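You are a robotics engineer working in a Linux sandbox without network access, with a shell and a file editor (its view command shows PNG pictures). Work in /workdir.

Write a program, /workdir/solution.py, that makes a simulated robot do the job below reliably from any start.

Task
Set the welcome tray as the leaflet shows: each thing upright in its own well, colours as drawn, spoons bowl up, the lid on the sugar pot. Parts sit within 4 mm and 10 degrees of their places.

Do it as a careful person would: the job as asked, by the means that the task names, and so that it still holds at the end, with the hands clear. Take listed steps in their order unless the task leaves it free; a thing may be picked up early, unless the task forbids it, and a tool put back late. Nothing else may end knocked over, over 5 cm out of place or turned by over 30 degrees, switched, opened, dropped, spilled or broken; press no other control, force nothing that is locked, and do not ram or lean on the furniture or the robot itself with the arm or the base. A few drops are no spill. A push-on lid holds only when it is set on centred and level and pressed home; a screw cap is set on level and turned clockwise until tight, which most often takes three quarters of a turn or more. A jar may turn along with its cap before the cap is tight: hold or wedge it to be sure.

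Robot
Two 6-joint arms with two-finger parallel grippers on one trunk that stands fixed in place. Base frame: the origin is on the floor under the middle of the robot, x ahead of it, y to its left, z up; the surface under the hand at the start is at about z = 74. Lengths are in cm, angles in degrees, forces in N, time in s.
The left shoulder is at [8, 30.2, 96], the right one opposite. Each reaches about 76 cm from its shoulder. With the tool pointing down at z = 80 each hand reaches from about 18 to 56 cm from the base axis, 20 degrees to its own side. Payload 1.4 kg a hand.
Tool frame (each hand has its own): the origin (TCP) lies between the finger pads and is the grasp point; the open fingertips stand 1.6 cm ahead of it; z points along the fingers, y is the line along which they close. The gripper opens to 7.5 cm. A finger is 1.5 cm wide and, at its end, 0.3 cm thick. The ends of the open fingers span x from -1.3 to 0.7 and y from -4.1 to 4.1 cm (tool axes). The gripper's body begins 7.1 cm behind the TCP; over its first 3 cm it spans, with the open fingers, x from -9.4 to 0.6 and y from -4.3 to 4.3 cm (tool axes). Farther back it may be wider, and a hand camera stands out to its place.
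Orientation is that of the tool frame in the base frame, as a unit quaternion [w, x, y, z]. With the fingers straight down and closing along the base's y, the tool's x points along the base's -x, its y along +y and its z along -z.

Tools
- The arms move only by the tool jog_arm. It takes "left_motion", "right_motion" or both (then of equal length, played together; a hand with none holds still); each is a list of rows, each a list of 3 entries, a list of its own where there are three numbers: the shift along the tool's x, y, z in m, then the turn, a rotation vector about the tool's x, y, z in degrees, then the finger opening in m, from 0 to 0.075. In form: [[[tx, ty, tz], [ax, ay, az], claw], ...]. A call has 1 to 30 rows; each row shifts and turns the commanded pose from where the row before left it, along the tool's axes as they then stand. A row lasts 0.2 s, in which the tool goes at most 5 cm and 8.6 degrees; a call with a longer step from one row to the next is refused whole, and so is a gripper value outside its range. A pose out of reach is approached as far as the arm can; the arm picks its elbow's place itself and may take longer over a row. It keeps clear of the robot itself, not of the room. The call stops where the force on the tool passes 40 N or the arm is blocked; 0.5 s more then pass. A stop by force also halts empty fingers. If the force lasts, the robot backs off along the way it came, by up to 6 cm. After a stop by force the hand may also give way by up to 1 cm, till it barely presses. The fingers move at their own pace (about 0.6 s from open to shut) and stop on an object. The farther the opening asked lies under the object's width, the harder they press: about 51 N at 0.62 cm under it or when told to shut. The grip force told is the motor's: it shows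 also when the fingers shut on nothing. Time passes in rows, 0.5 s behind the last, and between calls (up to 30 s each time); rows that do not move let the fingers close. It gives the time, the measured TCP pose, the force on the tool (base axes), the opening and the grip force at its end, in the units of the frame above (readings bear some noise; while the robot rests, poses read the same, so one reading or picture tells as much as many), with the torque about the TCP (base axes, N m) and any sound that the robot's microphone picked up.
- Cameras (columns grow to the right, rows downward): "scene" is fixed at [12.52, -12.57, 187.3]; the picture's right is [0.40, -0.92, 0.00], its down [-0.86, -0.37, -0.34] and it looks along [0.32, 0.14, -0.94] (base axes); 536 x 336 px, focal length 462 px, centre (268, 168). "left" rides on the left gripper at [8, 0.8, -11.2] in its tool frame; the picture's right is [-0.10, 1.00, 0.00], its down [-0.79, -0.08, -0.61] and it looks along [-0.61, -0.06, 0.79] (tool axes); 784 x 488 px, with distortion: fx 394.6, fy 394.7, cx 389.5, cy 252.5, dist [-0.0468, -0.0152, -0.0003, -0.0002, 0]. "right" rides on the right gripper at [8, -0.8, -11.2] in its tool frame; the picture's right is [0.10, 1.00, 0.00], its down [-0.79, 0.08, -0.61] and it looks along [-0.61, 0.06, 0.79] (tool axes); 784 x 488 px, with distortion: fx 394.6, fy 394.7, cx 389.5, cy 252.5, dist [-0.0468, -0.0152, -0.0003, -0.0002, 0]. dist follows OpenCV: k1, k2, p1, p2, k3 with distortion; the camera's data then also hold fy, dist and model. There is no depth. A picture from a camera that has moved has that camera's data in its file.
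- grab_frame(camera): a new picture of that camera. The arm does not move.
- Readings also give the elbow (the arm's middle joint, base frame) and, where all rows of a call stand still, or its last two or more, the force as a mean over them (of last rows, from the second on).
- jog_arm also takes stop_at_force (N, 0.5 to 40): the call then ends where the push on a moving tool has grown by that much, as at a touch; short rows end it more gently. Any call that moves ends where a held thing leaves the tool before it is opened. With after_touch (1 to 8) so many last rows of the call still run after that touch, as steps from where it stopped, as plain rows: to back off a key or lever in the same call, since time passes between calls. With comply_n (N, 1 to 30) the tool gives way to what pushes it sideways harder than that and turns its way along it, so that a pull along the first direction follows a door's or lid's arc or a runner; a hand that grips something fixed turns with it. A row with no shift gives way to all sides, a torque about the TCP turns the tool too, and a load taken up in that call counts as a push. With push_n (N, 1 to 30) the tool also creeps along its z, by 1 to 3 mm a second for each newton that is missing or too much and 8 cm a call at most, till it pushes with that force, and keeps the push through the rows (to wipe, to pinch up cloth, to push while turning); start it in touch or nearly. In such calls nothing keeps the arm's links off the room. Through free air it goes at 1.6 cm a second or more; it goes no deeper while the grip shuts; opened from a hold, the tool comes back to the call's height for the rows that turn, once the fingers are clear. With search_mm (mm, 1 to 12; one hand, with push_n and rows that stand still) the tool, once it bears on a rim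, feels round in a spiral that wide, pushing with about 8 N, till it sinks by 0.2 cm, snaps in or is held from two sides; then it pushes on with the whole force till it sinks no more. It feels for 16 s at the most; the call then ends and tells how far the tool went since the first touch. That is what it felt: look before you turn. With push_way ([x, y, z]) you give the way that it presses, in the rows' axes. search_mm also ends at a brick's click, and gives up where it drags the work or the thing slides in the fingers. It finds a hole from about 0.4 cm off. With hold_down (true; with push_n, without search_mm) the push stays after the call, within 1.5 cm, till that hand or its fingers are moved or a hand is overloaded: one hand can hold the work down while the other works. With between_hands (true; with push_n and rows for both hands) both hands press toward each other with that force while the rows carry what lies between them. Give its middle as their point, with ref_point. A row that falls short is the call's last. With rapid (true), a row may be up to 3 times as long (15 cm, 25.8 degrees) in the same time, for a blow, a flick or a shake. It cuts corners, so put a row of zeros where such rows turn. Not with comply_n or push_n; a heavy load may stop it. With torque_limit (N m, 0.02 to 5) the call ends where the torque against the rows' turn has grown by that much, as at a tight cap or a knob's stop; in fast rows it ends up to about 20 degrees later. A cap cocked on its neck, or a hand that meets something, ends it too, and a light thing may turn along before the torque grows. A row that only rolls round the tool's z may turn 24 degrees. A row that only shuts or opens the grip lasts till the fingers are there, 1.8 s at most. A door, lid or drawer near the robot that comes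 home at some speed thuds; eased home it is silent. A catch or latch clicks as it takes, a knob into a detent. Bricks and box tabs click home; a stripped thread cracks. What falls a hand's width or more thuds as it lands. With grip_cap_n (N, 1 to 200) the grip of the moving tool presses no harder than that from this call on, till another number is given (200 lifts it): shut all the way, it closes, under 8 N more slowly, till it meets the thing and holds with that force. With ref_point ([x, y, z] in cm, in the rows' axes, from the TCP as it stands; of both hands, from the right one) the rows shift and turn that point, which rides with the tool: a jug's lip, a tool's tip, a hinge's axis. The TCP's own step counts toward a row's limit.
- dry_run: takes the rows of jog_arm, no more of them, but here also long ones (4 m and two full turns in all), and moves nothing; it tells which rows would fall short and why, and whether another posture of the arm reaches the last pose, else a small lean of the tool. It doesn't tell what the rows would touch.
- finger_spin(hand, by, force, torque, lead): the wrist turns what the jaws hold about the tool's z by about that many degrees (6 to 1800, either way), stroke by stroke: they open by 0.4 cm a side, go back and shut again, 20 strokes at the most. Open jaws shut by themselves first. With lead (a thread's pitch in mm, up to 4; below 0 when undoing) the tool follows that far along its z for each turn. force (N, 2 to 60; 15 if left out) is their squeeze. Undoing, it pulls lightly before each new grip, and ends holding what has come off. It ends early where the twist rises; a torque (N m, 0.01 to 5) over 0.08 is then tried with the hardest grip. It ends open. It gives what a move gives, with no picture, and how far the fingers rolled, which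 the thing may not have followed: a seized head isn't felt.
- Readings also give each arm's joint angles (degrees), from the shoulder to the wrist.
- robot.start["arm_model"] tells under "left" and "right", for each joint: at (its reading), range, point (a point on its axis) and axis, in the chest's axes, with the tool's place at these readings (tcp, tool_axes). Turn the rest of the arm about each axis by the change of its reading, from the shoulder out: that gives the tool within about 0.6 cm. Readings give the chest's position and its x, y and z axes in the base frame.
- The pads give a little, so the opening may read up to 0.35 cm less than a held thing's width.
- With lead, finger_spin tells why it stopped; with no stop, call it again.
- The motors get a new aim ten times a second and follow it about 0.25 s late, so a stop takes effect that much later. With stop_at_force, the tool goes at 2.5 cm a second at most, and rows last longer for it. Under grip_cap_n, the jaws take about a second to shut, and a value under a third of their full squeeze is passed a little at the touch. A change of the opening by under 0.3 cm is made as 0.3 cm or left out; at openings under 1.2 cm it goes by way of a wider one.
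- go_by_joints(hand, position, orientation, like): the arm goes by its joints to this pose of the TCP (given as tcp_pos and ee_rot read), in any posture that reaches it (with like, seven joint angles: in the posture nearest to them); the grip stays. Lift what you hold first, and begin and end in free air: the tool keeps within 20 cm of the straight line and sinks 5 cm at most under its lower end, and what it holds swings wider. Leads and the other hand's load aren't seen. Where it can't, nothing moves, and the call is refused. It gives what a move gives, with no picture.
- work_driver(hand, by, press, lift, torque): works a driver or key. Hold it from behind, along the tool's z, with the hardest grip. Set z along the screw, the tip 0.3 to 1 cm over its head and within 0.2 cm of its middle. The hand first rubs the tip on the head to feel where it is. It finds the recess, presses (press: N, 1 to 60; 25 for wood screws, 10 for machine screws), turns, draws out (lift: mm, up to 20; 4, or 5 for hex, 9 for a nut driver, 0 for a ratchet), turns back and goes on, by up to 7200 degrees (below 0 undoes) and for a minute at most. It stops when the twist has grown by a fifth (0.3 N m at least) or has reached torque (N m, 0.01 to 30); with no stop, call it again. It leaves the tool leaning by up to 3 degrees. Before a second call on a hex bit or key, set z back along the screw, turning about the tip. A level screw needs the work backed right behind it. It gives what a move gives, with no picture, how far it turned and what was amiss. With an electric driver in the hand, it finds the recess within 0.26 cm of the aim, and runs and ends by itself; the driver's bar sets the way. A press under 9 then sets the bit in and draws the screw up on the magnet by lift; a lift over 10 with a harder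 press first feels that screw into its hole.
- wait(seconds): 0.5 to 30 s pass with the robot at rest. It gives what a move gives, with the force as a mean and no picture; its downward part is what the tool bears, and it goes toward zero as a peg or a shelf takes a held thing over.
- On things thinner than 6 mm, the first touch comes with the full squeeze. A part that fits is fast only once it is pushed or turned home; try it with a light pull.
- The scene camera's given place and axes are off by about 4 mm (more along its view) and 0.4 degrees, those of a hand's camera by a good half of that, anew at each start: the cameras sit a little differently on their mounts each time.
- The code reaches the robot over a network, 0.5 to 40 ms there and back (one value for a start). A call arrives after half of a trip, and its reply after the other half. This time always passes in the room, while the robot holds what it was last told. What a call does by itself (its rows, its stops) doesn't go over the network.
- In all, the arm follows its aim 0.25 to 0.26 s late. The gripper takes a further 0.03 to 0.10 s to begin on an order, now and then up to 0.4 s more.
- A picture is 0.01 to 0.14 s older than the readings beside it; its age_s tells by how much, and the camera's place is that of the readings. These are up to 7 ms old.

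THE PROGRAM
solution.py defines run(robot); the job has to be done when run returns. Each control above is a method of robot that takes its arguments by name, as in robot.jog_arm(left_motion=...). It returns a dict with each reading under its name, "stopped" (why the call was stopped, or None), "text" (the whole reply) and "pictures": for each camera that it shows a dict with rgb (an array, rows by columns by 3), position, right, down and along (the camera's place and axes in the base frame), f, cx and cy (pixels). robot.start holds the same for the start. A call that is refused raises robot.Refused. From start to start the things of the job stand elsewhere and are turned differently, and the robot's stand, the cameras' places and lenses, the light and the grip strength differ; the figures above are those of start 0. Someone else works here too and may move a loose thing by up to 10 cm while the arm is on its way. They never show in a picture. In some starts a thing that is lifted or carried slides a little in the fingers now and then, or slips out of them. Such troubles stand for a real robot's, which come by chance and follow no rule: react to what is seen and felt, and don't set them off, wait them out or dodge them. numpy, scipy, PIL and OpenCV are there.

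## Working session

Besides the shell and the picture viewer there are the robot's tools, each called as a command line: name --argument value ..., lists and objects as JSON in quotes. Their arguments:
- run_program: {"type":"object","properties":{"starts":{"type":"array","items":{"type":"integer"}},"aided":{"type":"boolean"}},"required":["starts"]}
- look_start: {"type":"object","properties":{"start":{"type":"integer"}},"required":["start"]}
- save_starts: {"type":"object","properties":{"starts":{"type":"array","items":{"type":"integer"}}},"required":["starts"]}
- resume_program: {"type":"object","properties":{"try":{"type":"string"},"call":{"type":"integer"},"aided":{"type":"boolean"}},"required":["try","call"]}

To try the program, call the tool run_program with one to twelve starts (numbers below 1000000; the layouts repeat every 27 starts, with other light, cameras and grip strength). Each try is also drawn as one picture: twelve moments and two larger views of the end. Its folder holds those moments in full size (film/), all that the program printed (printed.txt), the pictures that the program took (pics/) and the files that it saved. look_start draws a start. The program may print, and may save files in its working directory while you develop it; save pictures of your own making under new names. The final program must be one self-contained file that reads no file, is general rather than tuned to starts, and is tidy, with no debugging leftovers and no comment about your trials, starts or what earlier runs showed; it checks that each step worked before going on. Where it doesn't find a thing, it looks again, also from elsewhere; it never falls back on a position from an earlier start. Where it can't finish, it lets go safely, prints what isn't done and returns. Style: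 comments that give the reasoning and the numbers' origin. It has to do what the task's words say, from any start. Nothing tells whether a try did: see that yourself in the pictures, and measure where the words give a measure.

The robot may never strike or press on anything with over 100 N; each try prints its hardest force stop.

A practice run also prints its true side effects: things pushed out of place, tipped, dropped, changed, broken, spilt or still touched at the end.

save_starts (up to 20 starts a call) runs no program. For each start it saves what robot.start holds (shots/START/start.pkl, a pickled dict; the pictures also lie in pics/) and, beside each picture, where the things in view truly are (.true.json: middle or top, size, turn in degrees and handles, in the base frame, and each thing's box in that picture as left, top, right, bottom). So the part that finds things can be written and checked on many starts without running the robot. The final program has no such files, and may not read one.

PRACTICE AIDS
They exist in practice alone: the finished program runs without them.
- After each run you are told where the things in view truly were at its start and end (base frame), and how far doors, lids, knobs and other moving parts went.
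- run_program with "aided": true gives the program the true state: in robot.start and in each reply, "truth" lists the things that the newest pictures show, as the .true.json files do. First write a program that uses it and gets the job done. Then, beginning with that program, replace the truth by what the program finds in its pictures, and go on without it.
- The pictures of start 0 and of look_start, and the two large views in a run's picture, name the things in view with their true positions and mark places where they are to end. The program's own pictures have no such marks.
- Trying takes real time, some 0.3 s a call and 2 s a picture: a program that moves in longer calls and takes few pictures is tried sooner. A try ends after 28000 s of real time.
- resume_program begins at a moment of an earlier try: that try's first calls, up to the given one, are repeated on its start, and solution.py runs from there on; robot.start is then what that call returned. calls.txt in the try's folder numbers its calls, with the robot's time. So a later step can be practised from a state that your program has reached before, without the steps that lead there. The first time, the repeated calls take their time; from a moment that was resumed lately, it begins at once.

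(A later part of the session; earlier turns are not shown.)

```bash
cd /workdir; wc -l src/*; cat src/60_job.py
```

```text
   196 src/10_geometry.py
   179 src/20_world.py
    80 src/22_colours.py
   102 src/25_kinds.py
   245 src/30_camera.py
   325 src/40_things.py
   385 src/50_arm.py
   225 src/55_plan.py
   635 src/60_job.py
  2372 total


# ------------------------------------------------------------------------------------- the job

FORK = 1.5              # an opening in which the card stands freely, however askew
PRESS = 0.5             # how far the aim leads when setting down: about 2.5 N


class Job:
    def __init__(self, robot):
        self.robot, self.rng = robot, np.random.default_rng(0)
        self.base = shift(-48, 12)          # the middle of where the tray may stand, till it is found
        self.arms = [Arm(robot, name, self.base) for name in ("right", "left")]
        self.arms[0].other, self.arms[1].other = self.arms[::-1]
        self.things = []
        self.last_seen = None               # where a thing went missing, till it has been looked for

    # ---- what is known

    @property
    def missing(self):
        names = [sort_of(step) for step in STEPS]
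        for thing in self.things:
            names.remove(thing.name)
        return names

    @property
    def undone(self):
        return [step for step in STEPS if not self.placed(step)]

    def placed(self, step):
        """The thing that fulfils a step.  A cup's well is round, so its handle needs a check of its own."""
        return next((t for t in self.things if t.seat == step and (t.name != "cup" or angle_between(t.pose[:3, 0], -X) < 9)), None)

    def at_rest(self, *without):
        return [t for t in self.things if t not in without and all(t is not arm.load for arm in self.arms)]

    def blockers(self, *without):
        platform = (block(*PLATFORM[:2], (80, PLATFORM[2])), self.base, 0.5)
        return FIXED + [platform] + [b for thing in self.at_rest(*without) for b in thing.blockers()]

    def room(self, *without, blind=False):
        """What the hands must keep clear of.  `blind` allows for the tallest thing at any spot."""
        prisms = [prism(*PLATFORM[:2], PLATFORM[2] + 1.5, self.base), prism(*MAT, MAT_Z), prism(*TRAY, TRAY_Z),
                  prism(*RACK, RACK_Z), prism(*CLOTHS)]
        prisms += [p for thing in self.at_rest(*without) for p in thing.prisms()]
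        return Obstacles(prisms + [prism(*TABLE, 87.0)] * blind)

    def lose(self, thing):
        self.things.remove(thing)
        self.last_seen = thing.centre

    # ---- travelling

    def go(self, arm, joints, room):
        path = route(arm, arm.joints, joints, room, arm.balls())
        if path is None or not arm.allows(path):
            return False
        arm.follow(path)
        return True

    def park(self, arm):
        """Off to the arm's own side, out of the other's way and of the pictures."""
        if not arm.parked:
            for column in ([50, 27, 27, 80, 0, 0], [60, 32, 30, 70, 0, 0]):
                if self.go(arm, from_column(column) * (SIDE[arm.name], 1, 1, 1, 1, 1), self.room(blind=bool(self.missing))):
                    arm.parked = True
                    return
            raise Trouble(f"the {arm.name} arm finds no way to its side")

    # ---- looking

    def perches(self, arm, count):
        """Random postures high over everything, and the camera's poses in them."""
        column = self.rng.uniform([-85, 14, 14, 55, -40, -112], [35, 51, 36, 120, 40, 112], (4 * count, 6))
        joints = from_column(column * (SIDE[arm.name], 1, 1, 1, 1, 1))
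        joints = joints[arm.slack(joints) > 3]
        joints = joints[self.room(blind=True).clearance(arm.pose_at(joints), hand_balls(FULLY_OPEN)[::3]) > 1.9][:count]
        return joints, arm.pose_at(joints) @ arm.mount

    def outlooks(self, arm, points):
        """Postures to look from, their cameras' places, and how well each shows each point."""
        joints, cameras = self.perches(arm, 1200)
        rays = points - cameras[:, None, :3, 3]
        free = arm.lens.free_mask(arm.mount, FULLY_OPEN, margin=22)
        quality = lookup(free, arm.lens.project(rays @ cameras[:, :3, :3])).astype(float)
        # Far and flat views count for less, and those over the platform's edge for nothing.
        quality *= np.minimum(36 / np.linalg.norm(rays, axis=-1), 1) ** 2 * np.clip((62 - angle_between(rays, -Z)) / 22, 0, 1)
        crossing = apply(inv(self.base), points + rays / rays[..., 2:] * (PLATFORM[2] - points[:, 2:]))
        return joints, cameras[:, :3, 3], quality * (crossing[..., 0] > PLATFORM[0][1] + 1)

    def perch(self, arm, joints, merit):
        """Goes to the posture of most merit that can be reached; gives its number, or None."""
        arm.opening = FULLY_OPEN
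        return next((k for k in np.argsort(-merit)[:40] if merit[k] > 0 and self.go(arm, joints[k], self.room(blind=True))), None)

    def look_from(self, arm, joints, merit):
        k = self.perch(arm, joints, merit)
        if k is None:
            raise Trouble(f"the {arm.name} arm finds no way to look")
        return k, arm.look(self.blockers())

    def calibrate(self, arm):
        """Views of the whole tray from very different postures bring out the joints' errors."""
        joints, _, quality = self.outlooks(arm, grid(np.arange(-10.0, 11, 2.5), np.arange(-17.5, 18, 2.5), [TRAY_Z]))
        shows, views = quality.mean(1), []
        apart = np.full(len(joints), 150.0)
        while arm.calibration.sightings < 4:
            if len(views) == 12:
                raise Trouble(f"the {arm.name} camera does not make out the tray")
            k, view = self.look_from(arm, joints, shows ** 2 * apart)
            apart = np.minimum(apart, np.linalg.norm((joints - joints[k]) * (1, 1, 1, 1, 1.5, 0.5), axis=1))
            views.append(view)
        return views

    def cover(self, arm, points, need, most):
        """Looks till each point has been seen as often as `need` says, which it counts down."""
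        joints, eyes, quality = self.outlooks(arm, points)
        views = []
        while len(views) < most:
            gain = np.minimum(quality, need).sum(1)
            if gain.max() < 0.012 * len(points):
                break
            self.park(arm.other)
            k, view = self.look_from(arm, joints, gain / (1 + abs(joints - arm.joints).max(1) / 400))
            need -= np.minimum(quality[k], need)
            quality *= np.clip(np.linalg.norm(eyes - eyes[k], axis=1) / 12, 0, 1)[:, None]
            views.append(view)
        return views

    def watch(self, centre, radius, most):
        """Views of a round part of the table from several sides; the nearer arm takes the first ones."""
        points = grid(*[np.arange(low, high, 2.5) for low, high in TABLE], [TRAY_Z])
        distance = np.linalg.norm(points[:, :2] - centre[:2], axis=1)
        points = points[distance < distance.min() + radius]
        need, views = np.full(len(points), 2.5), []
        for arm in sorted(self.arms, key=lambda a: np.linalg.norm(a.calibration.foot[:2, 3] - centre[:2])):
            if need.mean() > 0.6:
                views += self.cover(arm, points, need, most)
        return views

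    def locate_tray(self):
        """Finds the tray in the scene camera's picture; if need be with the arms out of the way."""
        picture = self.robot.start["pictures"]["scene"]
        for _ in range(3):
            base = find_tray(picture)
            if base is not None:
                self.base = base
                for arm in self.arms:
                    arm.calibration = Calibration(base @ arm.foot_in_base)
                return
            for arm in self.arms:
                self.park(arm)
            picture = self.robot.grab_frame(camera="scene")["pictures"]["scene"]
        raise Trouble("the tray is not in sight")

    def survey(self):
        """Calibrates both arms and finds all the things."""
        points = grid(*[np.arange(low, high, 3) for low, high in TABLE], [TRAY_Z])
        points = points[~inside(points, TRAY, -1) & (points[:, 0] < MAT[0][1] + 1)]
        views = []
        for arm in self.arms:
            self.park(arm.other)
            own = points[points[:, 1] * SIDE[arm.name] > -3]
            new = self.calibrate(arm) + self.cover(arm, own, np.full(len(own), 2.0), 9)
            arm.find_fingers(new)
            for view in new:
                arm.realign(view, self.blockers())
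            views += new
        self.things = [Thing(sort_of(slot), SEATS[slot][0], slot) for slot in SLOTS]
        for thing in self.at_rest():
            self.confirm(thing, views)
        self.things += find_things(self.missing, views, self.things, self.rng)
        if self.missing:
            self.search()

    def search(self):
        """Looks for the missing things: round the spot where one went missing, then everywhere."""
        areas = [(self.last_seen, 15, 4)] * (self.last_seen is not None) + [(np.zeros(2), 100, 9)]
        views = []
        for area in areas:
            views += self.watch(*area)
            for thing in self.at_rest():
                if not thing.seat:
                    self.confirm(thing, views)
            self.things += find_things(self.missing, views, self.things, self.rng)
            self.last_seen = None
            if not self.missing:
                return

    def confirm(self, thing, views):
        """Measures a thing anew.  True if it is there, False if it is gone, None if the views can't tell."""
        under = self.placed("pot") if thing.seat == "lid" else None
        others = [b for other in self.at_rest(thing, under) if np.linalg.norm(other.centre - thing.centre) < 25 for b in other.blockers()]
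        views = best_views([view.without(others) for view in views], thing.centre, 0.7 * thing.kind.size, 4)
        if not views:
            return None
        seen = examine(thing.name, thing.pose, views, self.blockers(thing), 0.7, known=True)
        # Glossy things mirror their surroundings, so a good outline is enough; a fair one needs the colours too.
        if seen.share + max(seen.colour, seen.colour / 4) > 0.6 and seen.share > 0.3:
            thing.pose, thing.seat = seen.pose, seen.seat
            return True
        if seen.share + seen.colour < (0.1 if thing.seat else 0.35) and seen.shown > 0.3 * thing.kind.size ** 2:
            self.lose(thing)
            return False
        return None

    def review(self, thing, views):
        """Whether a thing is seen where the hand is going; raises Trouble if it or a neighbour is gone."""
        near = [other for other in self.at_rest(thing) if not other.seat and np.linalg.norm(other.centre - thing.centre) < 12]
        found = {other: self.confirm(other, views) for other in [thing] + near}
        for other, there in found.items():
            if there is False:
                raise Trouble(f"the {other.name} is not where it was")
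        return found[thing]

    def call_witness(self, arm):
        """Brings the other arm's camera to where it sees the held thing from a second side, if it can.

        The hand's own camera rides with the thing, so it tells little about its distance and its swivel.
        """
        other = arm.other
        points = apply(arm.tool @ arm.hold, arm.load.kind.points[:30])
        centre = points.mean(0)
        joints, cameras = self.perches(other, 6000)
        free = other.lens.free_mask(other.mount, FULLY_OPEN, margin=15)

        def framed(spots):
            return lookup(free, other.lens.project((spots - cameras[:, None, :3, 3]) @ cameras[:, :3, :3])).mean(1)

        # The thing has to be in the picture now and once it is down, and so should be some landmarks.
        rays = centre - cameras[:, :3, 3]
        parallax = np.linalg.norm(np.cross(unit(rays), unit(centre - (arm.tool @ arm.mount)[:3, 3])), axis=1)
        area = np.maximum(-unit(rays) @ (arm.tool @ arm.hold)[:3, :3] @ arm.load.kind.areas.T, 0).sum(1)
        merit = (framed(np.r_[points, points - 3.5 * Z]) ** 8 * np.clip(framed(LANDMARKS[::20, :3]), 0.05, 0.3) * area
                 * (parallax / np.maximum(np.linalg.norm(rays, axis=1), 25)) ** 2)
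        merit[np.argsort(-merit)[500:]] = 0
        # The working arm needs room to rise, too.
        busy = np.vstack([arm.bulk(q) for q in (arm.joints, arm.raised(arm.joints, 8))])
        blockers = arm.fingers() + [b for b in self.blockers() if b[2] > 0.2 or np.linalg.norm(b[1][:2, 3] - centre[:2]) < 14]
        for k in np.nonzero(merit)[0]:
            eye, own = cameras[k, :3, 3], other.bulk(joints[k])
            gap = (np.linalg.norm(own[:, None, :3] - busy[:, :3], axis=-1) - own[:, 3:] - busy[:, 3]).min()
            hidden = (np.linalg.norm(np.cross(busy[:, None, :3] - eye, unit(points - eye)), axis=-1) < busy[:, 3:]).any(0)
            for solid, pose, grow in blockers if gap > 3 else ():
                hidden |= solid.hides(pose, eye, points, grow)
            merit[k] *= (gap > 3) * max(0.8 - hidden.mean(), 0) ** 2
        self.perch(other, joints, merit)

    def look_on(self):
        """Views by the arms that are at work."""
        return [arm.look(self.blockers()) for arm in self.arms if not arm.parked]

    def view_load(self, arm):
        """Views in which the fingers are not masked out, and all that may hide the thing between them."""
        views = [view.without([]) for view in self.look_on()]
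        for view in views:
            view.free = view.with_fingers
        return views, self.blockers() + arm.fingers() + arm.other.fingers()

    def check_load(self, arm):
        """Looks, and measures how the thing lies between the fingers; gives whether it has slid."""
        views, blockers = self.view_load(arm)
        thing, tool, before = arm.load, arm.tool, arm.hold
        axes = np.kron(np.eye(2), tool[:3, :3])

        def fit(hold, slide, swivel):
            """The pads fix the thing across them; it may slide between them and swivel about their axis."""
            carry = lever(apply(tool @ hold, thing.kind.middle) - apply(tool, PAD)) @ axes
            doubt = carry @ spread((slide, 0.05, slide), (1, swivel, 1)) @ carry.T
            pose, _, share = fit_outline(thing.kind, tool @ hold, doubt, views, blockers, 0.5)
            return share, inv(tool) @ pose

        # The card's edges are easily mistaken for the border that is printed 0.4 cm inside them.
        starts = before @ shift(*grid([0], (0, -0.4, 0.4), (0, -0.4, 0.4, -0.8)).T)[:12 if thing.name == "card" else 1]
        thing.share, hold = max((fit(start, 0.2, 3) if len(views) > 1 else fit(start, 0.04, 0.5) for start in starts), key=lambda result: result[0])
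        if thing.share < 0.8:
            x, z, swivel = grid(np.arange(-1.5, 1.6, 0.5), np.arange(-1.5, 1.6, 0.5), np.arange(-42, 43, 7)).T
            holds = shift(PAD[0] + x, 0, PAD[2] + z) @ turn(Y, swivel) @ shift(*-PAD) @ before
            likeliest = holds[np.argsort(-support(thing.kind, tool @ holds, views, 200)[0])[:4]]
            share, slid = max((fit(start, 0.4, 6) for start in [before, *likeliest]), key=lambda result: result[0])
< truncated lines 292-324 >
... return Plan(other, spots[:40], None, self.arms, self.room(other), tried)

    def first_move(self, plan):
        """The rows of the plan's best first move whose ends the arm is really allowed to reach, if any."""
        for _ in range(25):
            if not np.isfinite(plan.cost):
                break
            take, leave = plan.first_move()
            arm = self.arms[take["arm"]]
            self.park(arm.other)
            for row in (take, leave):
                over = arm.raised(row["joints"], 6)
                path = route(arm, arm.joints, over, plan.room, hand_balls(plan.grips["span"][take["grip"]] + TAKE))
                if path is None or not arm.allows(np.vstack([path, np.linspace(over, row["joints"], 4)])):
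                    plan.forbid(row)
                    break
            else:
                return take, leave
        return None

    def widest(self, tool, thing, least):
        """An opening for the fingers round a thing: up to 1 cm more than the least, where there is room."""
        openings = np.minimum(least + np.array([0, 0.35, 0.7, 1.0]), FULLY_OPEN)
        gaps = self.room(thing).clearance(np.array([tool] * 4), hand_balls(openings))
        return openings[gaps >= np.minimum((openings - least) / 2 + 0.4, gaps[0])].max()

    def approach(self, arm, thing, pose, grip):
        """Brings the open hand over a thing, measuring it on the way; gives the tool's pose for the grip."""
        tool, before = pose @ grip["tool"], thing.pose
        arm.opening = self.widest(tool, thing, grip["span"] + TAKE)
        clear = headroom(tool, thing, 0.9)
        # The first look is from above the tallest thing, in case one has been moved here.
        views = []
        for height in (max(MAT_Z + 9 - tool[2, 3], clear) + 3, clear):
            if not self.go(arm, arm.raised(arm.solve(tool), height), self.room()):
                raise Trouble(f"no way to the {thing.name}")
            views.append(arm.look(self.blockers()))
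            # The card is seen edge-on from here; its slot tells more than the picture.
            if thing.name == "card" and thing.seat:
                continue
            seen = self.review(thing, views)
            tool = thing.pose @ inv(before) @ pose @ grip["tool"]
            gap = self.room(thing).clearance(tool[None], hand_balls(grip["span"] + TAKE))[0]
            if arm.slack(arm.solve(tool)) < 0 or gap < 0.02 or np.linalg.norm(between(before, thing.pose)[3:]) > 15:
                raise Trouble(f"the {thing.name} needs another grip")
            if not (seen or thing.seat or thing.doubted or height > clear):
                thing.doubted = True
                self.confirm(thing, self.watch(thing.centre, 6, 3))
                raise Trouble(f"the {thing.name} had to be looked at from elsewhere")
        return tool

    def pick(self, arm, thing, tool, grip):
        """Grips a thing and lifts it off."""
        up, clear = way_up(tool), headroom(tool, thing, 0.6)
        arm.opening = self.widest(tool, thing, grip["span"] + TAKE)
        for height in (clear, min(clear - 0.3, 0.8), 0):
            arm.glide(shift(*height * up) @ tool)
        for allowed in (0.12, 0.25, 0.4):
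            if np.linalg.norm(between(tool, arm.tool)[:3]) > allowed:
                arm.glide(tool)
        if np.linalg.norm(between(tool, arm.tool)[:3]) > 0.6:
            self.lose(thing)
            raise Trouble(f"the fingers met something at the {thing.name}")
        gripping = arm.tool
        arm.shut(SQUEEZE * (2 if thing.name == "spoon" else 1))
        # The pads give by up to 0.35 cm; a card that stands askew between them keeps them apart.
        if not max(grip["width"] - 0.6, 0.04) < arm.width < grip["width"] + (0.9 if thing.name == "card" else 0.35):
            self.lose(thing)
            raise Trouble(f"the fingers shut at {arm.width:.1f} cm on the {thing.name}")
        # The fingers have centred the thing and squared it with their pads.
        planned = inv(grip["tool"])
        arm.hold = nudge(planned, between(planned, inv(gripping) @ tool @ planned) * (1, 0, 1, 0, 1, 0))
        arm.load, arm.gripped, thing.seat, thing.doubted = thing, grip["width"], None, False
        if thing.name == "card":
            self.draw_out(arm, gripping)
        else:
            arm.glide(shift(z=3) @ arm.tool, touching=True)

    @staticmethod
    def draw_out(arm, tool):
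        """Lifts the card out of its slot, from where the tool stood before the fingers shut.

        Slanting fingers wring the card and so draw its top, with the soft wrist, toward the robot.
        That would jam it in the slot; so the wrist leans outward till the top is back in place.
        """
        lead, heights = 0.0, [0.4, 0.8, 1.2, 1.7, 2.3, 3]
        while heights:
            drawn = tool[0, 3] - arm.tool[0, 3]
            height = heights.pop(0) if drawn < 0.4 or lead > 11 or len(heights) < 6 else 0
            lead = np.clip(lead + drawn / 0.4, 0, 12)
            arm.glide(swung(shift(z=height) @ tool, lead), touching=True)
        arm.shut(2 * SQUEEZE)

    def set_down(self, arm, target, depth):
        """Lowers the held thing to a pose that lies `depth` below a rim.

        True if it got there, False if it doesn't go in, None if it has slid in the fingers.
        """
        def off():
            return (arm.tool @ arm.hold)[:3, 3] - target[:3, 3]

        def bring(height, touching=False):
            arm.glide(shift(z=height) @ target @ inv(arm.hold), 0.6, touching)

        def sink():
            """Goes down till the thing stalls, most gently at the rim and the floor; true if at the floor."""
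            for _ in range(8):
                height = off()[2]
                bring(height - PRESS * (1 if min(height, abs(height - depth)) < 0.5 else 2), touching=True)
                if off()[2] > height - 0.15:
                    break
            return off()[2] < (depth / 2 if depth else 0.9)

        for attempt in range(5):
            if self.check_load(arm):
                return None
            for height in (1, 0.5, 0.25) if depth else (1,):
                bring(depth + height)
            bring(depth - PRESS, touching=True)
            down = sink()
            if depth and not down:
                arm.stir(0.35 + 0.05 * attempt)
                down = sink()
            if down and not depth:
                return True
            if down:
                self.check_load(arm)
                if np.linalg.norm(off()) < 0.45 and angle_between((arm.tool @ arm.hold)[:3, 2], Z) < 8:
                    return True
            arm.glide(shift(z=depth + 1.8 - off()[2]) @ arm.tool, touching=True)
        return False

    def slot_in(self, arm, seat, tilt):
        """Brings the card into a slot, where the tool has that tilt in the end; answers as set_down does.

        The card leans with the tool, and one corner of its foot is the lowest.  That corner is
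        pushed across the slot like a chisel, so that it digs in, and then along to the slot's end.
        The fingers open to a fork and push the card's top upright; it sinks by its own weight.
        """
        (home, depth), card, side = SEATS[seat], arm.load, SIDE[arm.name]
        corner = np.array([-0.1, 4.5 * side, 0])
        end = apply(home, corner * Y) + depth * Z
        # Leaning by three quarters of the tilt, the card needs no more reach than upright.
        attitude = turn(X, -6 * side) @ turn(Y, -0.75 * tilt) @ shift(*-corner)

        def bring(across, along, height, swing=0.0, touching=True):
            arm.glide(swung(shift(*end + (across, along * side, height)) @ attitude @ inv(arm.hold), swing), 0.3, touching)

        def off():
            return (apply(arm.tool @ arm.hold, corner) - end) * (1, side, 1)

        for attempt in range(6):
            bring(0.1, -0.4, 1.5, touching=False)
            if self.check_load(arm):
                return None
            for height in (0.8, 0.4, 0.2):
                bring(0.1, -0.4, height, touching=False)
            bring(0.1, -0.4, -0.4)
            # The wrist is so soft that the corner slides only when the hand has gone a centimetre or two ahead.
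            for ahead in (0.3, 0.7, 1.1, 1.5, 1.9):
                if off()[2] > -0.2 and off()[0] > -0.3:
                    bring(-ahead, -0.4, -0.3, swing=-3)
                    bring(0, -0.4, -0.6)
            across, _, height = off()
            if height < -0.2:
                bring(across - 0.4, 2, height)
                bring(0, 0.2, height - PRESS)
                self.check_load(arm)
            across, along, height = off()
            if not (abs(across) < 0.25 and along > -0.2 and height < -0.1):
                arm.glide(shift(z=1.5 - height) @ arm.tool, touching=True)
                continue
            arm.relax()
            arm.open(FORK)
            for upright, height in ((0.5, 0.3), (1.0, 0.1), (1.15, 0), (1.0, 0)):
                arm.glide(shift(z=height) @ askew(seat, tilt * (3 + upright) / 4, 0.75 * tilt * (1 - upright)) @ inv(arm.hold), 0.5)
            card.pose, card.seat = home, seat
            views, blockers = self.view_load(arm)
            seen = examine("card", home, views, blockers, 0.9)
            if seen.seat and seen.share > 0.6:
                arm.hold = inv(arm.tool) @ seen.pose
                return True
            gripping = arm.tool
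            arm.shut(SQUEEZE)
            arm.gripped, card.seat = 0.2, None
            self.draw_out(arm, gripping)
        return False

    def release(self, arm, least):
        """Opens the fingers and takes them up off the thing."""
        thing = arm.load
        thing.pose = arm.tool @ arm.hold
        arm.relax()
        arm.open(self.widest(arm.tool, thing, least))
        arm.load = None
        tool = arm.tool
        clear = headroom(tool, thing, 1.5)
        arm.glide(shift(*min(clear, 3) * way_up(tool)) @ tool)
        arm.rise(max(clear - 3, 0) + 2)

    def deliver(self, arm, plan, opening):
        """Sets the held thing down at the best place that takes it."""
        thing, failed = arm.load, set()
        for _ in range(10):
            try:
                self.park(arm.other)
                targets = [t for t in plan.targets(arm, opening, self.room()) if t[2] not in failed]
                for target, joints, place in targets[:30]:
                    seat = plan.seats.get(place)
                    depth = SEATS[seat][1] if seat else 0
                    if self.go(arm, arm.raised(joints, depth + 2), self.room()):
                        break
                else:
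                    failed.update(t[2] for t in targets[:30])
                    continue
                self.call_witness(arm)
                if thing.name == "card" and seat:
                    arrived = self.slot_in(arm, seat, angle_between(target[:3, 2], Z))
                else:
                    arrived = self.set_down(arm, target, depth)
            except Trouble as trouble:
                if not arm.gripped:
                    raise
                print(trouble)
                arm.rise(3)
                arrived = False
            if arrived:
                thing.seat = seat
                self.release(arm, opening)
                self.confirm(thing, self.look_on())
                return
            if arrived is False:
                print(f"the {thing.name} does not go down there")
                failed.add(place)
        raise Trouble(f"no way to set the {thing.name} down")

    def recover(self):
        """Brings the hands up and empty; what they still hold is first lowered till it rests on something."""
        for arm in self.arms:
            if arm.parked:
                continue
            try:
                for _ in range(30 if arm.load and arm.gripped else 0):
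                    height = arm.tool[2, 3]
                    arm.glide(shift(z=-1) @ arm.tool, touching=True)
                    if arm.tool[2, 3] > height - 0.3:
                        break
            except Trouble as trouble:
                print(trouble)
            if arm.load:
                arm.load.pose = arm.tool @ arm.hold
                self.lose(arm.load)
                arm.load = None
            if arm.opening == 0:
                arm.open(arm.width + 1.2)
            arm.rise(max(90 - arm.tool[2, 3], 0.5))

    def advance(self, step, tried):
        """Makes one move toward a step; False if there is none to be made."""
        for plan in self.plans(step, tried):
            rows = self.first_move(plan)
            if rows:
                arm, grip = self.arms[rows[0]["arm"]], plan.grips[rows[0]["grip"]]
                try:
                    tool = self.approach(arm, plan.thing, plan.poses[rows[0]["pose"]], grip)
                finally:
                    tried.append(rows[0])
                tried.append(rows[1])
                self.pick(arm, plan.thing, tool, grip)
                self.deliver(arm, plan, grip["span"] + RELEASE)
                return True
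        return False

    def fulfil(self, step):
        """Works on a step till it is done, for twelve moves at most."""
        tried, searches = [], 0
        for _ in range(12):
            try:
                if self.last_seen is not None:
                    self.search()
                if self.placed(step):
                    return
                if not self.advance(step, tried):
                    print(f"{step}: nothing found that can be moved there")
                    if searches == 2:
                        return
                    searches += 1
                    # What seems out of reach may be mismeasured or mistaken.
                    for thing in [t for t in self.things if t.name == sort_of(step) and not t.seat]:
                        self.lose(thing)
                    self.search()
            except Trouble as trouble:
                print(f"{step}: {trouble}")
                self.recover()

    def work(self):
        self.locate_tray()
        self.survey()
        for _ in range(3):
            for step in STEPS:
                if step != "lid" or self.placed("pot"):
                    self.fulfil(step)
            views = self.watch(np.zeros(2), 17, 4)
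            for thing in self.at_rest():
                self.confirm(thing, views)
            if not self.undone:
                return


def headroom(tool, thing, gap):
    """How far the tool has to rise for its fingertips to clear a thing's top by a gap."""
    return apply(thing.pose, thing.kind.hull.corners)[:, 2].max() + gap - apply(tool, FINGER[0, 0] * Z)[2]


def run(robot):
    job = Job(robot)
    for part in (job.work, job.recover, *(functools.partial(job.park, arm) for arm in job.arms)):
        try:
            part()
        except (Trouble, robot.Refused) as trouble:
            print(trouble)
    print("Not done: " + ", ".join(job.undone) if job.undone else "The tray is set.")
```

```bash
cd /workdir; sed -n 290,326p src/60_job.py; cat src/50_arm.py
```

```text
    # ---- handling

    def plans(self, step, tried):
        """Plans for a step, the cheapest first; after them plans that clear a neighbour out of the way."""
        goal = SEATS[step][0].copy()
        if step == "lid":
            goal[:2, 3] = (goal[:2, 3] + self.placed("pot").pose[:2, 3]) / 2
        things = [t for t in self.things if t.name == sort_of(step) and not (t.seat in STEPS and t.seat != step)]
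        in_the_well = [t for t in self.at_rest(self.placed("pot")) if np.linalg.norm(t.centre[:2] - goal[:2, 3]) < 3 and t.seat in (None, step)]
        if any(t in things for t in in_the_well):
            things = [t for t in things if t in in_the_well]
        elif in_the_well:
            yield self.clearing(in_the_well[0], in_the_well[0], tried)
        yield from sorted((Plan(t, [goal], step, self.arms, self.room(t), tried) for t in things), key=lambda plan: plan.cost)
        for thing in things:
            near = sorted((t for t in self.at_rest(thing) if t.kind.stands and np.linalg.norm(t.centre - thing.centre) < 14),
                          key=lambda t: np.linalg.norm(t.centre - thing.centre) + 6 * bool(t.seat))[:5]
            for group in [[other] for other in near] + [near]:
                if np.isfinite(Plan(thing, [goal], step, self.arms, self.room(thing, *group), tried).cost):
                    yield from (self.clearing(other, thing, tried) for other in group)

    def clearing(self, other, thing, tried):
        """A plan that stands another thing well away from one that it hinders."""
        spots = [pose for pose in resting_places(other, self.room()) if pose[2, 2] > 0.9 and np.linalg.norm(pose[:3, 3] - thing.centre) > 13]
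        return Plan(other, spots[:40], None, self.arms, self.room(other), tried)

    def first_move(self, plan):
        """The rows of the plan's best first move whose ends the arm is really allowed to reach, if any."""
        for _ in range(25):
            if not np.isfinite(plan.cost):
                break
            take, leave = plan.first_move()
            arm = self.arms[take["arm"]]
            self.park(arm.other)
            for row in (take, leave):
                over = arm.raised(row["joints"], 6)
                path = route(arm, arm.joints, over, plan.room, hand_balls(plan.grips["span"][take["grip"]] + TAKE))


# ------------------------------------------------------------------------------------- an arm

class Calibration:
    """Kalman filter for how an arm's true pose differs from what its motors read."""

    # Standard deviations beforehand, sized to the errors of some millimetres and 2 to 6 degrees.
    OFFSET, SAG, PLAY, FOOT, MOUNT, DRIFT = (slice(*s) for s in ((0, 6), (6, 12), (12, 18), (18, 24), (24, 30), (30, 36)))
    SIGMA = np.r_[1.2, 0.8, 0.8, 2.0, 2.0, 2.5,         # zero of each joint
                  0.01, 0.1, 0.1, 0.25, 0.25, 0.1,      # sag, in degrees per N m of the arm's weight
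                  [0.07] * 6,                           # backlash
                  0.8, 0.8, 0.4, 0.5, 0.6, 0.6,         # the arm's foot against the tray
                  [0.25] * 3, [0.25] * 3,               # the camera on the hand
                  [0.04] * 3, [0.07] * 3]               # the rest, which changes with the posture

    def __init__(self, foot):
        self.nominal_foot = foot
        self.state = np.zeros(len(self.SIGMA))
        self.doubt = np.diag(self.SIGMA ** 2)
        self.sightings = 0

    @property
    def foot(self):
        return nudge(self.nominal_foot, self.state[self.FOOT])

    @property
    def mount_error(self):
        return nudge(np.eye(4), self.state[self.MOUNT])

    @staticmethod
    def axes(frames):
        return np.stack([f[..., :3, k] for f, k in zip(frames, (2, 1, 1, 1, 2, 0))], -2)

    def weight_torques(self, frames):
        """Of the links' rough masses (kg) on each joint, in N m."""
        joints = np.stack([f[..., :3, 3] for f in frames[:6]], -2)
        hand = frames[5][..., :3, 3] + 6 * frames[5][..., :3, 0]
        loads = (((joints[..., 1, :] + joints[..., 2, :]) / 2, 1.5, 2), ((joints[..., 2, :] + joints[..., 3, :]) / 2, 1.0, 3),
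                 (joints[..., 4, :], 0.5, 4), (hand, 1.0, 6))
        moment = sum(np.cross(at[..., None, :] - joints, -0.0981 * mass * Z) * (np.arange(6) < borne_by)[:, None]
                     for at, mass, borne_by in loads)
        return (moment * self.axes(frames)).sum(-1)

    def joint_error(self, q, play=0.0):
        s = self.state
        return s[self.OFFSET] + s[self.SAG] * self.weight_torques(forward(q)) + s[self.PLAY] * play

    def predict(self, q, play, mount):
        """The camera's pose at the joint readings q, and its derivative by the state."""
        frames = [self.foot @ f for f in forward(q + self.joint_error(q, play))]
        tool = frames[6]
        camera = nudge(tool @ self.mount_error @ mount, self.state[self.DRIFT])
        eye = camera[:3, 3]
        joints = np.array([np.r_[np.cross(axis, eye - f[:3, 3]) * np.radians(1), axis]
                           for f, axis in zip(frames, self.axes(frames))]).T
        return camera, np.hstack([joints, joints * self.weight_torques(frames), joints * play, lever(eye - self.foot[:3, 3]),
                                  lever(eye - tool[:3, 3]) @ np.kron(np.eye(2), tool[:3, :3]), np.eye(6)])

    def moved(self, by):
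        """What was learnt about the drift fades over some 30 degrees of joint travel."""
        keep = np.ones(len(self.state))
        keep[self.DRIFT] = np.exp(-np.linalg.norm(by) / 30)
        self.state *= keep
        self.doubt = self.doubt * np.outer(keep, keep) + np.diag(self.SIGMA ** 2 * (1 - keep ** 2))

    def learn(self, slope, step, information):
        """Takes in a fit that moved the camera by `step` from the prediction."""
        # No picture is trusted beyond 0.2 mm and 0.04 degrees; the first ones less, as the
        # derivatives are still taken some degrees away from the truth.
        floor = spread(0.02, 0.04) * (100 if self.sightings < 2 else 1)
        before = slope @ self.doubt @ slope.T
        pull = (information + inv(before)) @ step
        gain = self.doubt @ slope.T @ inv(np.eye(6) + information @ (before + floor))
        self.state = self.state + gain @ pull
        self.doubt = self.doubt - gain @ information @ slope @ self.doubt
        self.doubt = (self.doubt + self.doubt.T) / 2
        self.sightings += 1


SQUEEZE = 20.0          # N; light cartons bear it.  The spoon and the card get twice that, lest they swivel.
# Friction leaves each joint about so many degrees short of its aim.
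LAG = np.array([0.12, 0.38, 0.22, 0.27, 0.27, 0.17])


class Arm:
    """One arm.  `joints`, `tool` and all targets are true values; only `read` and `aim` are the motors'."""

    def __init__(self, robot, name, base):
        self.robot, self.name = robot, name
        self.foot_in_base = shift(6, 30 * SIDE[name], 96)
        self.calibration = Calibration(base @ self.foot_in_base)
        self.play = np.zeros(6)
        self.reply = robot.start
        self.read = self.aim = self.to_joints(self.reading())
        self.dragged = self.aim             # where friction alone would have left the joints
        self.width = self.opening = min(robot.start[name + "_width"], FULLY_OPEN)
        picture = robot.start["pictures"][name]
        self.lens = Lens(picture)
        self.given_mount = inv(self.reading()) @ camera_pose(picture)
        self.mount = self.given_mount       # the camera's true pose on the fingers' frame
        self.mat_rgb = None
        self.load = None                    # the thing in the hand
        self.hold = None                    # its pose in the tool's frame
        self.gripped = 0.0                  # the opening at which it is held; 0 once it has slipped out
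        self.parked = False
        self.other = None                   # the other arm

    def reading(self):
        w, x, y, z = self.reply[self.name + "_ee_rot"]
        m = shift(*self.reply[self.name + "_tcp_pos"])
        m[:3, :3] = Rotation.from_quat([x, y, z, w]).as_matrix()
        return m

    def to_joints(self, tool_in_base):
        return inverse(inv(self.foot_in_base) @ tool_in_base)

    def note(self, read):
        """Takes a new joint reading.  Backlash changes sides within 0.3 degrees of travel."""
        if np.isfinite(read).all():
            self.play = np.clip(self.play + (read - self.read) / 0.3, -1, 1)
            self.calibration.moved(read - self.read)
            self.read = read

    @property
    def flange(self):
        """From the end of the kinematic chain to the fingers' frame."""
        return self.calibration.mount_error @ self.given_mount @ inv(self.mount)

    @property
    def tool(self):
        return self.calibration.predict(self.read, self.play, self.given_mount)[0] @ inv(self.mount)

    @property
    def joints(self):
        return self.read + self.calibration.joint_error(self.read, self.play)

    def pose_at(self, q):
        return self.calibration.foot @ forward(q)[6] @ self.flange

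    def solve(self, tools):
        return inverse(inv(self.calibration.foot) @ tools @ inv(self.flange))

    @property
    def stops(self):
        """The joints' lowest and highest angles; the true ones and the readings both have to keep within the ranges."""
        offset = self.calibration.state[Calibration.OFFSET]
        return JOINT_LOW + np.maximum(offset, 0), JOINT_HIGH + np.minimum(offset, 0)

    def slack(self, q):
        """Degrees to the nearest joint stop; -inf beyond reach."""
        low, high = self.stops
        return np.nan_to_num(np.minimum(q - low, high - q).min(-1), nan=-np.inf)

    def within_reach(self, column):
        """Joint angles for column coordinates; the wrist is drawn in and tilted where it has to be."""
        low, high = self.stops
        column, reach = np.array(column), np.hypot(*to_column(low + 1)[1:3])
        column[..., 1] = np.minimum(column[..., 1], np.sqrt(np.maximum(reach ** 2 - column[..., 2] ** 2, 0)))
        q = from_column(column)
        q[..., 3] = np.clip(q[..., 3], low[3] + 1, high[3] - 1)
        return q

    def raised(self, q, by):
        return self.within_reach(to_column(q) + (0, 0, by, 0, 0, 0))

    def for_motors(self, q):
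        return q - self.calibration.joint_error(q, self.play)

    def rows(self, aims):
        tools = forward(np.vstack([self.aim, aims]))[6]
        steps = inv(tools[:-1]) @ tools[1:]
        spins = Rotation.from_matrix(steps[:, :3, :3]).as_rotvec(degrees=True)
        return {self.name + "_motion": [[(s[:3, 3] / 100).tolist(), r.tolist(), self.opening / 100]
                                        for s, r in zip(steps, spins)]}

    def send(self, aims, **options):
        """Plays motor aims, one a row; raises Trouble if the arm was stopped or has lost its load."""
        self.parked, aims = False, np.array(aims)
        for _ in range(12):
            self.reply = self.robot.jog_arm(**self.rows(aims[:30]), **options)
            self.width, stopped = self.reply[self.name + "_width"], self.reply["stopped"] or ""
            self.dragged = functools.reduce(lambda q, aim: np.clip(q, aim - LAG, aim + LAG), aims[:30], self.read)
            self.note(self.to_joints(self.reading()))
            self.aim = self.read if stopped else aims[:30][-1]
            # The robot also says so when a thing only shifts, as the card does in a light grip.
            gone = "left the tool" in stopped
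            least = 0.04 if self.gripped < 1 else self.gripped - 0.6 if gone else 0.3
            if self.gripped and self.width < least:
                self.gripped = 0.0
                raise Trouble(f"the {self.load.name} slipped out of the fingers")
            if gone:
                aims = self.paced(aims[np.linalg.norm(aims - self.read, axis=1).argmin():], 1.0)
            elif stopped:
                raise Trouble(f"the {self.name} arm {stopped}")
            elif not len(aims := aims[30:]):
                return
        raise Trouble(f"the {self.name} arm keeps stopping")

    def trim(self):
        """After a move through free air, half of the miss is put down to sag and drift, which last."""
        miss = np.clip(between(*forward([self.dragged, self.read])[6]), -0.5, 0.5)
        aim = inverse(nudge(forward(self.aim)[6], miss / 2))
        self.aim = aim if np.isfinite(aim).all() else self.aim

    def paced(self, aims, pace):
        """Rows along a dense path of motor aims, of `pace` cm or 7.5 degrees at most.

        They start gently and end more gently still, so that the soft arm comes to rest without swinging.
        """
        aims = np.vstack([self.aim, aims])
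        tools = forward(aims)[6]
        steps = inv(tools[:-1]) @ tools[1:]
        spin = np.degrees(Rotation.from_matrix(steps[:, :3, :3]).magnitude())
        time = np.r_[0, np.cumsum(np.maximum(np.linalg.norm(steps[:, :3, 3], axis=1) / pace, spin / 7.5) + 1e-6)]
        for count in itertools.count(2):
            k = np.arange(count)
            ticks = np.cumsum(np.minimum(np.minimum((k + 1) / 2.5, ((count - k) / 3.5) ** 1.5), 1))
            if ticks[-1] >= time[-1]:
                ticks = np.r_[ticks / ticks[-1], 1] * time[-1]
                return np.stack([np.interp(ticks, time, column) for column in aims.T], 1)

    def follow(self, path, pace=4.0):
        """Travels along a dense path of joint angles."""
        self.send(self.paced(self.for_motors(path), pace))
        # Sag explains a centimetre; beyond that the controller has held the arm back.
        if np.linalg.norm(forward(self.aim)[6][:3, 3] - forward(self.read)[6][:3, 3]) > 2:
            self.aim = self.read
            raise Trouble(f"the {self.name} arm fell short")
        self.trim()

    def rise(self, by):
        self.follow(np.linspace(self.joints, self.raised(self.joints, by), 8), 2.0)

    def travel_to(self, poses):
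        """By how much the motors have to turn for the tool to go from where it is to these poses."""
        path = self.solve(np.array([self.tool, *poses]))
        if self.slack(path[1:]).min() < -4 or not np.isfinite(path).all():
            raise Trouble(f"the {self.name} arm does not reach there")
        return self.for_motors(path[1:]) - self.for_motors(path[0])

    def glide(self, target, pace=1.2, touching=False):
        """Moves the tool straight to a pose near by, leading each joint by its lag.

        Against something in the way it presses with about 0.5 N for each millimetre left to go.
        """
        here, times = self.tool, np.linspace(0, 1, 7)[1:]
        path = self.read + self.travel_to([nudge(here, t * between(here, target)) for t in times])
        lead = LAG * np.clip((path[-1] - self.read) / 0.05, -1, 1)
        push = self.aim - np.clip(self.aim, self.read - LAG, self.read + LAG)
        self.send(self.paced(path + lead + np.outer(1 - times, push), pace))
        if not touching:
            self.trim()

    def stir(self, radius):
        """Circles about the present aim, so that a thing pressed on a rim finds the opening."""
        angles = np.radians(np.arange(0, 481, 40))
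        radii = radius * np.minimum(np.minimum(angles, angles[::-1]) / 1.2, 1)
        self.send(self.aim + self.travel_to(shift(radii * np.cos(angles), radii * np.sin(angles)) @ self.tool))

    def relax(self):
        """Takes off whatever push the arm exerts; friction keeps it where it is."""
        self.send(self.paced([self.read], 1.0))

    def open(self, opening, rows=2):
        self.opening, self.gripped = float(min(opening, FULLY_OPEN)), 0.0
        self.send([self.aim] * rows)

    def shut(self, force):
        self.opening = 0.0
        self.send([self.aim] * 4, grip_cap_n=force)

    def allows(self, path):
        """Whether the controller, which keeps the arm off the robot itself, would follow this path."""
        aims = self.paced(self.for_motors(path), 2.5)
        aims = aims[np.unique(np.linspace(0, len(aims) - 1, 30).round().astype(int))]
        try:
            return "fall short" not in self.robot.dry_run(**self.rows(aims))["text"]
        except self.robot.Refused:
            return False

    def balls(self):
        """Balls that cover the hand and what it holds."""
        balls = hand_balls(max(self.width, self.opening))
        if self.load:
            points = apply(self.hold, self.load.kind.bumpers)
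            balls = np.vstack([balls, np.c_[points, np.zeros(len(points))]])
        return balls

    def bulk(self, q):
        """Balls (x, y, z, radius) in the tray's frame that cover the arm in a posture, bar its fingers."""
        joints = [(self.calibration.foot @ frame)[:3, 3] for frame in forward(q)[1:5]]
        links = np.vstack([np.linspace(a, b, 7) for a, b in zip(joints, joints[1:])])
        hand = SHUT_HAND[SHUT_HAND[:, 3] > 0]
        return np.r_[np.c_[links, np.full(len(links), 5.0)], np.c_[apply(self.pose_at(q), hand[:, :3]), hand[:, 3] + 0.6]]

    def fingers(self):
        """The fingers as blockers."""
        tool = self.tool
        return [(Solid(corners), tool, 0.08) for corners in finger_pieces(self.width)]

    def look(self, blockers):
        """Takes a picture, finds the camera's true pose from it and improves the calibration."""
        picture = self.robot.grab_frame(camera=self.name)["pictures"][self.name]
        self.note(self.to_joints(camera_pose(picture) @ inv(self.given_mount)))
        cal, other = self.calibration, self.other
        guess, slope = cal.predict(self.read, self.play, self.given_mount)
        view = View(picture, guess)
        view.read, view.play = self.read, self.play
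        view.with_fingers = self.lens.free_mask(self.mount) & view.beside(
            (ball[:3] + ball[3] * SIGHTS[::5], 0) for ball in other.bulk(other.joints))
        view.free = view.with_fingers & self.lens.free_mask(self.mount, self.width) & view.beside(
            (apply(other.tool, corners), 0.2) for corners in finger_pieces(other.width))
        blockers = blockers + [(solid, arm.tool @ arm.hold, 0.4) for arm in (self, other) if arm.load for solid in arm.load.kind.solids]
        unsure = np.sqrt(np.trace((slope @ cal.doubt @ slope.T)[3:, 3:]))
        # Should the picture not fit, the arm may have been bent by a touch, or the mat been pushed.
        for tries, wider, pushed, least in ((60 if unsure > 2 else 8 if unsure > 0.6 else 1, 1, 0, 20), (12, 6, 0, 45), (40, 2, 1.2, 90)):
            doubt = cal.doubt.copy()
            doubt[cal.FOOT, cal.FOOT] += spread((pushed, pushed, 0), (0, 0, pushed))
            information, count, share = align(view, guess, wider * slope @ doubt @ slope.T, blockers, tries)
            # While the arm is uncalibrated, only a wide view of the wells rules out a false fit.
            if share > 0.5 and count > (120 if unsure > 2 else least):
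                cal.doubt = doubt
                cal.learn(slope, between(guess, view.pose), information)
                break
        view.pose = cal.predict(self.read, self.play, self.given_mount)[0]
        self.mat_rgb = view.classify(self.mat_rgb)
        return view

    def realign(self, view, blockers):
        """Sets the pose of an earlier view anew, with all that has been learnt since."""
        cal = copy.deepcopy(self.calibration)
        cal.moved(np.inf)
        guess, slope = cal.predict(view.read, view.play, self.given_mount)
        if align(view, guess, slope @ cal.doubt @ slope.T, blockers)[2] < 0.5:
            view.pose = guess
        self.mat_rgb = view.classify(self.mat_rgb)

    def find_fingers(self, views):
        """Fits the camera's place on the hand to the open fingers, which alone stay sharp in the views' mean."""
        mean = copy.copy(views[0])
        mean.rgb = np.mean([view.rgb for view in views], 0, dtype=np.float32)
        mean.free, mean.pose = self.lens.free_mask(), self.given_mount.copy()
        parts = []
        for side in (1, -1):
            corners = (FINGER_OUTLINE + self.width / 2 * Y) * (1, side, 1)
            for a, b, count in zip(corners, corners[1:], (14, 8, 3, 2, 10, 16)):
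                parts += [(a + (b - a) * (k + 0.5) / count, side * unit(b - a)) for k in range(count)]
        points, along = np.array(parts).transpose(1, 0, 2)
        outward = unit(np.cross(along, points - mean.eye))
        outward *= np.sign(outward[25, 2])          # point 25 is on a fingertip's end
        for span in narrowing(14) + [2.5] * 2:
            found, across, weight = mean.edges(points, along, outward, span, lambda c, *_: -c.sum(-1) / 1.7)
            miss, slope = mean.linearise(points, mean.eye, found, across)
            slope, w, firm = slope[:, :3], robust(miss, weight, span), np.eye(3) / 0.25 ** 2
            pull = slope.T * w @ miss + firm @ (self.given_mount[:3, 3] - mean.eye)
            mean.pose[:3, 3] += np.linalg.solve(slope.T * w @ slope + firm, pull)
        self.mount = mean.pose


def route(arm, start, end, room, balls, margin=1.5):
    """A dense path of joint angles between two postures that keeps clear of the room, or None.

    The lowest path is preferred, since a thing that slips out of the fingers then falls least.
    """
    a, b = to_column(start), to_column(end)
    ends = arm.pose_at(np.array([start, end]))
    clear = np.minimum(room.clearance(ends, balls), margin) - 0.1
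    for rise, pull_in in ((0, 0), (2, 0), (4, 0), (6, 0), (8, 0), (11, 0), (8, 6), (12, 6), (15, 10), (18, 14)):
        top = max(a[2], b[2]) + rise
        first, last = a.copy(), b.copy()
        first[2] = last[2] = top
        t = np.linspace(0, 1, 36)[:, None]
        across = first + (last - first) * t - pull_in * np.sin(np.pi * t) * (0, 1, 0, 0, 0, 0)
        up, down = (np.linspace(*pair, 2 + int(abs(pair[0][2] - pair[1][2]))) for pair in ((a, first), (last, b)))
        path = arm.within_reach(np.vstack([up, across, down]))
        path[0], path[-1] = start, end
        if arm.slack(path[2:-2]).min() < min(0, *arm.slack(path[[0, -1]])) or not np.isfinite(path).all():
            continue
        # Near its ends a path may be as tight as they are.
        poses = arm.pose_at(path)
        aside = np.linalg.norm(poses[:, None, :2, 3] - ends[:, :2, 3], axis=-1) + abs(path[:, None, 5] - path[[0, -1], 5]) / 10
        if (room.clearance(poses, balls) >= np.minimum((clear + 0.5 * np.maximum(aside - 0.3, 0)).min(1), margin)).all():
            return path
    return None
```

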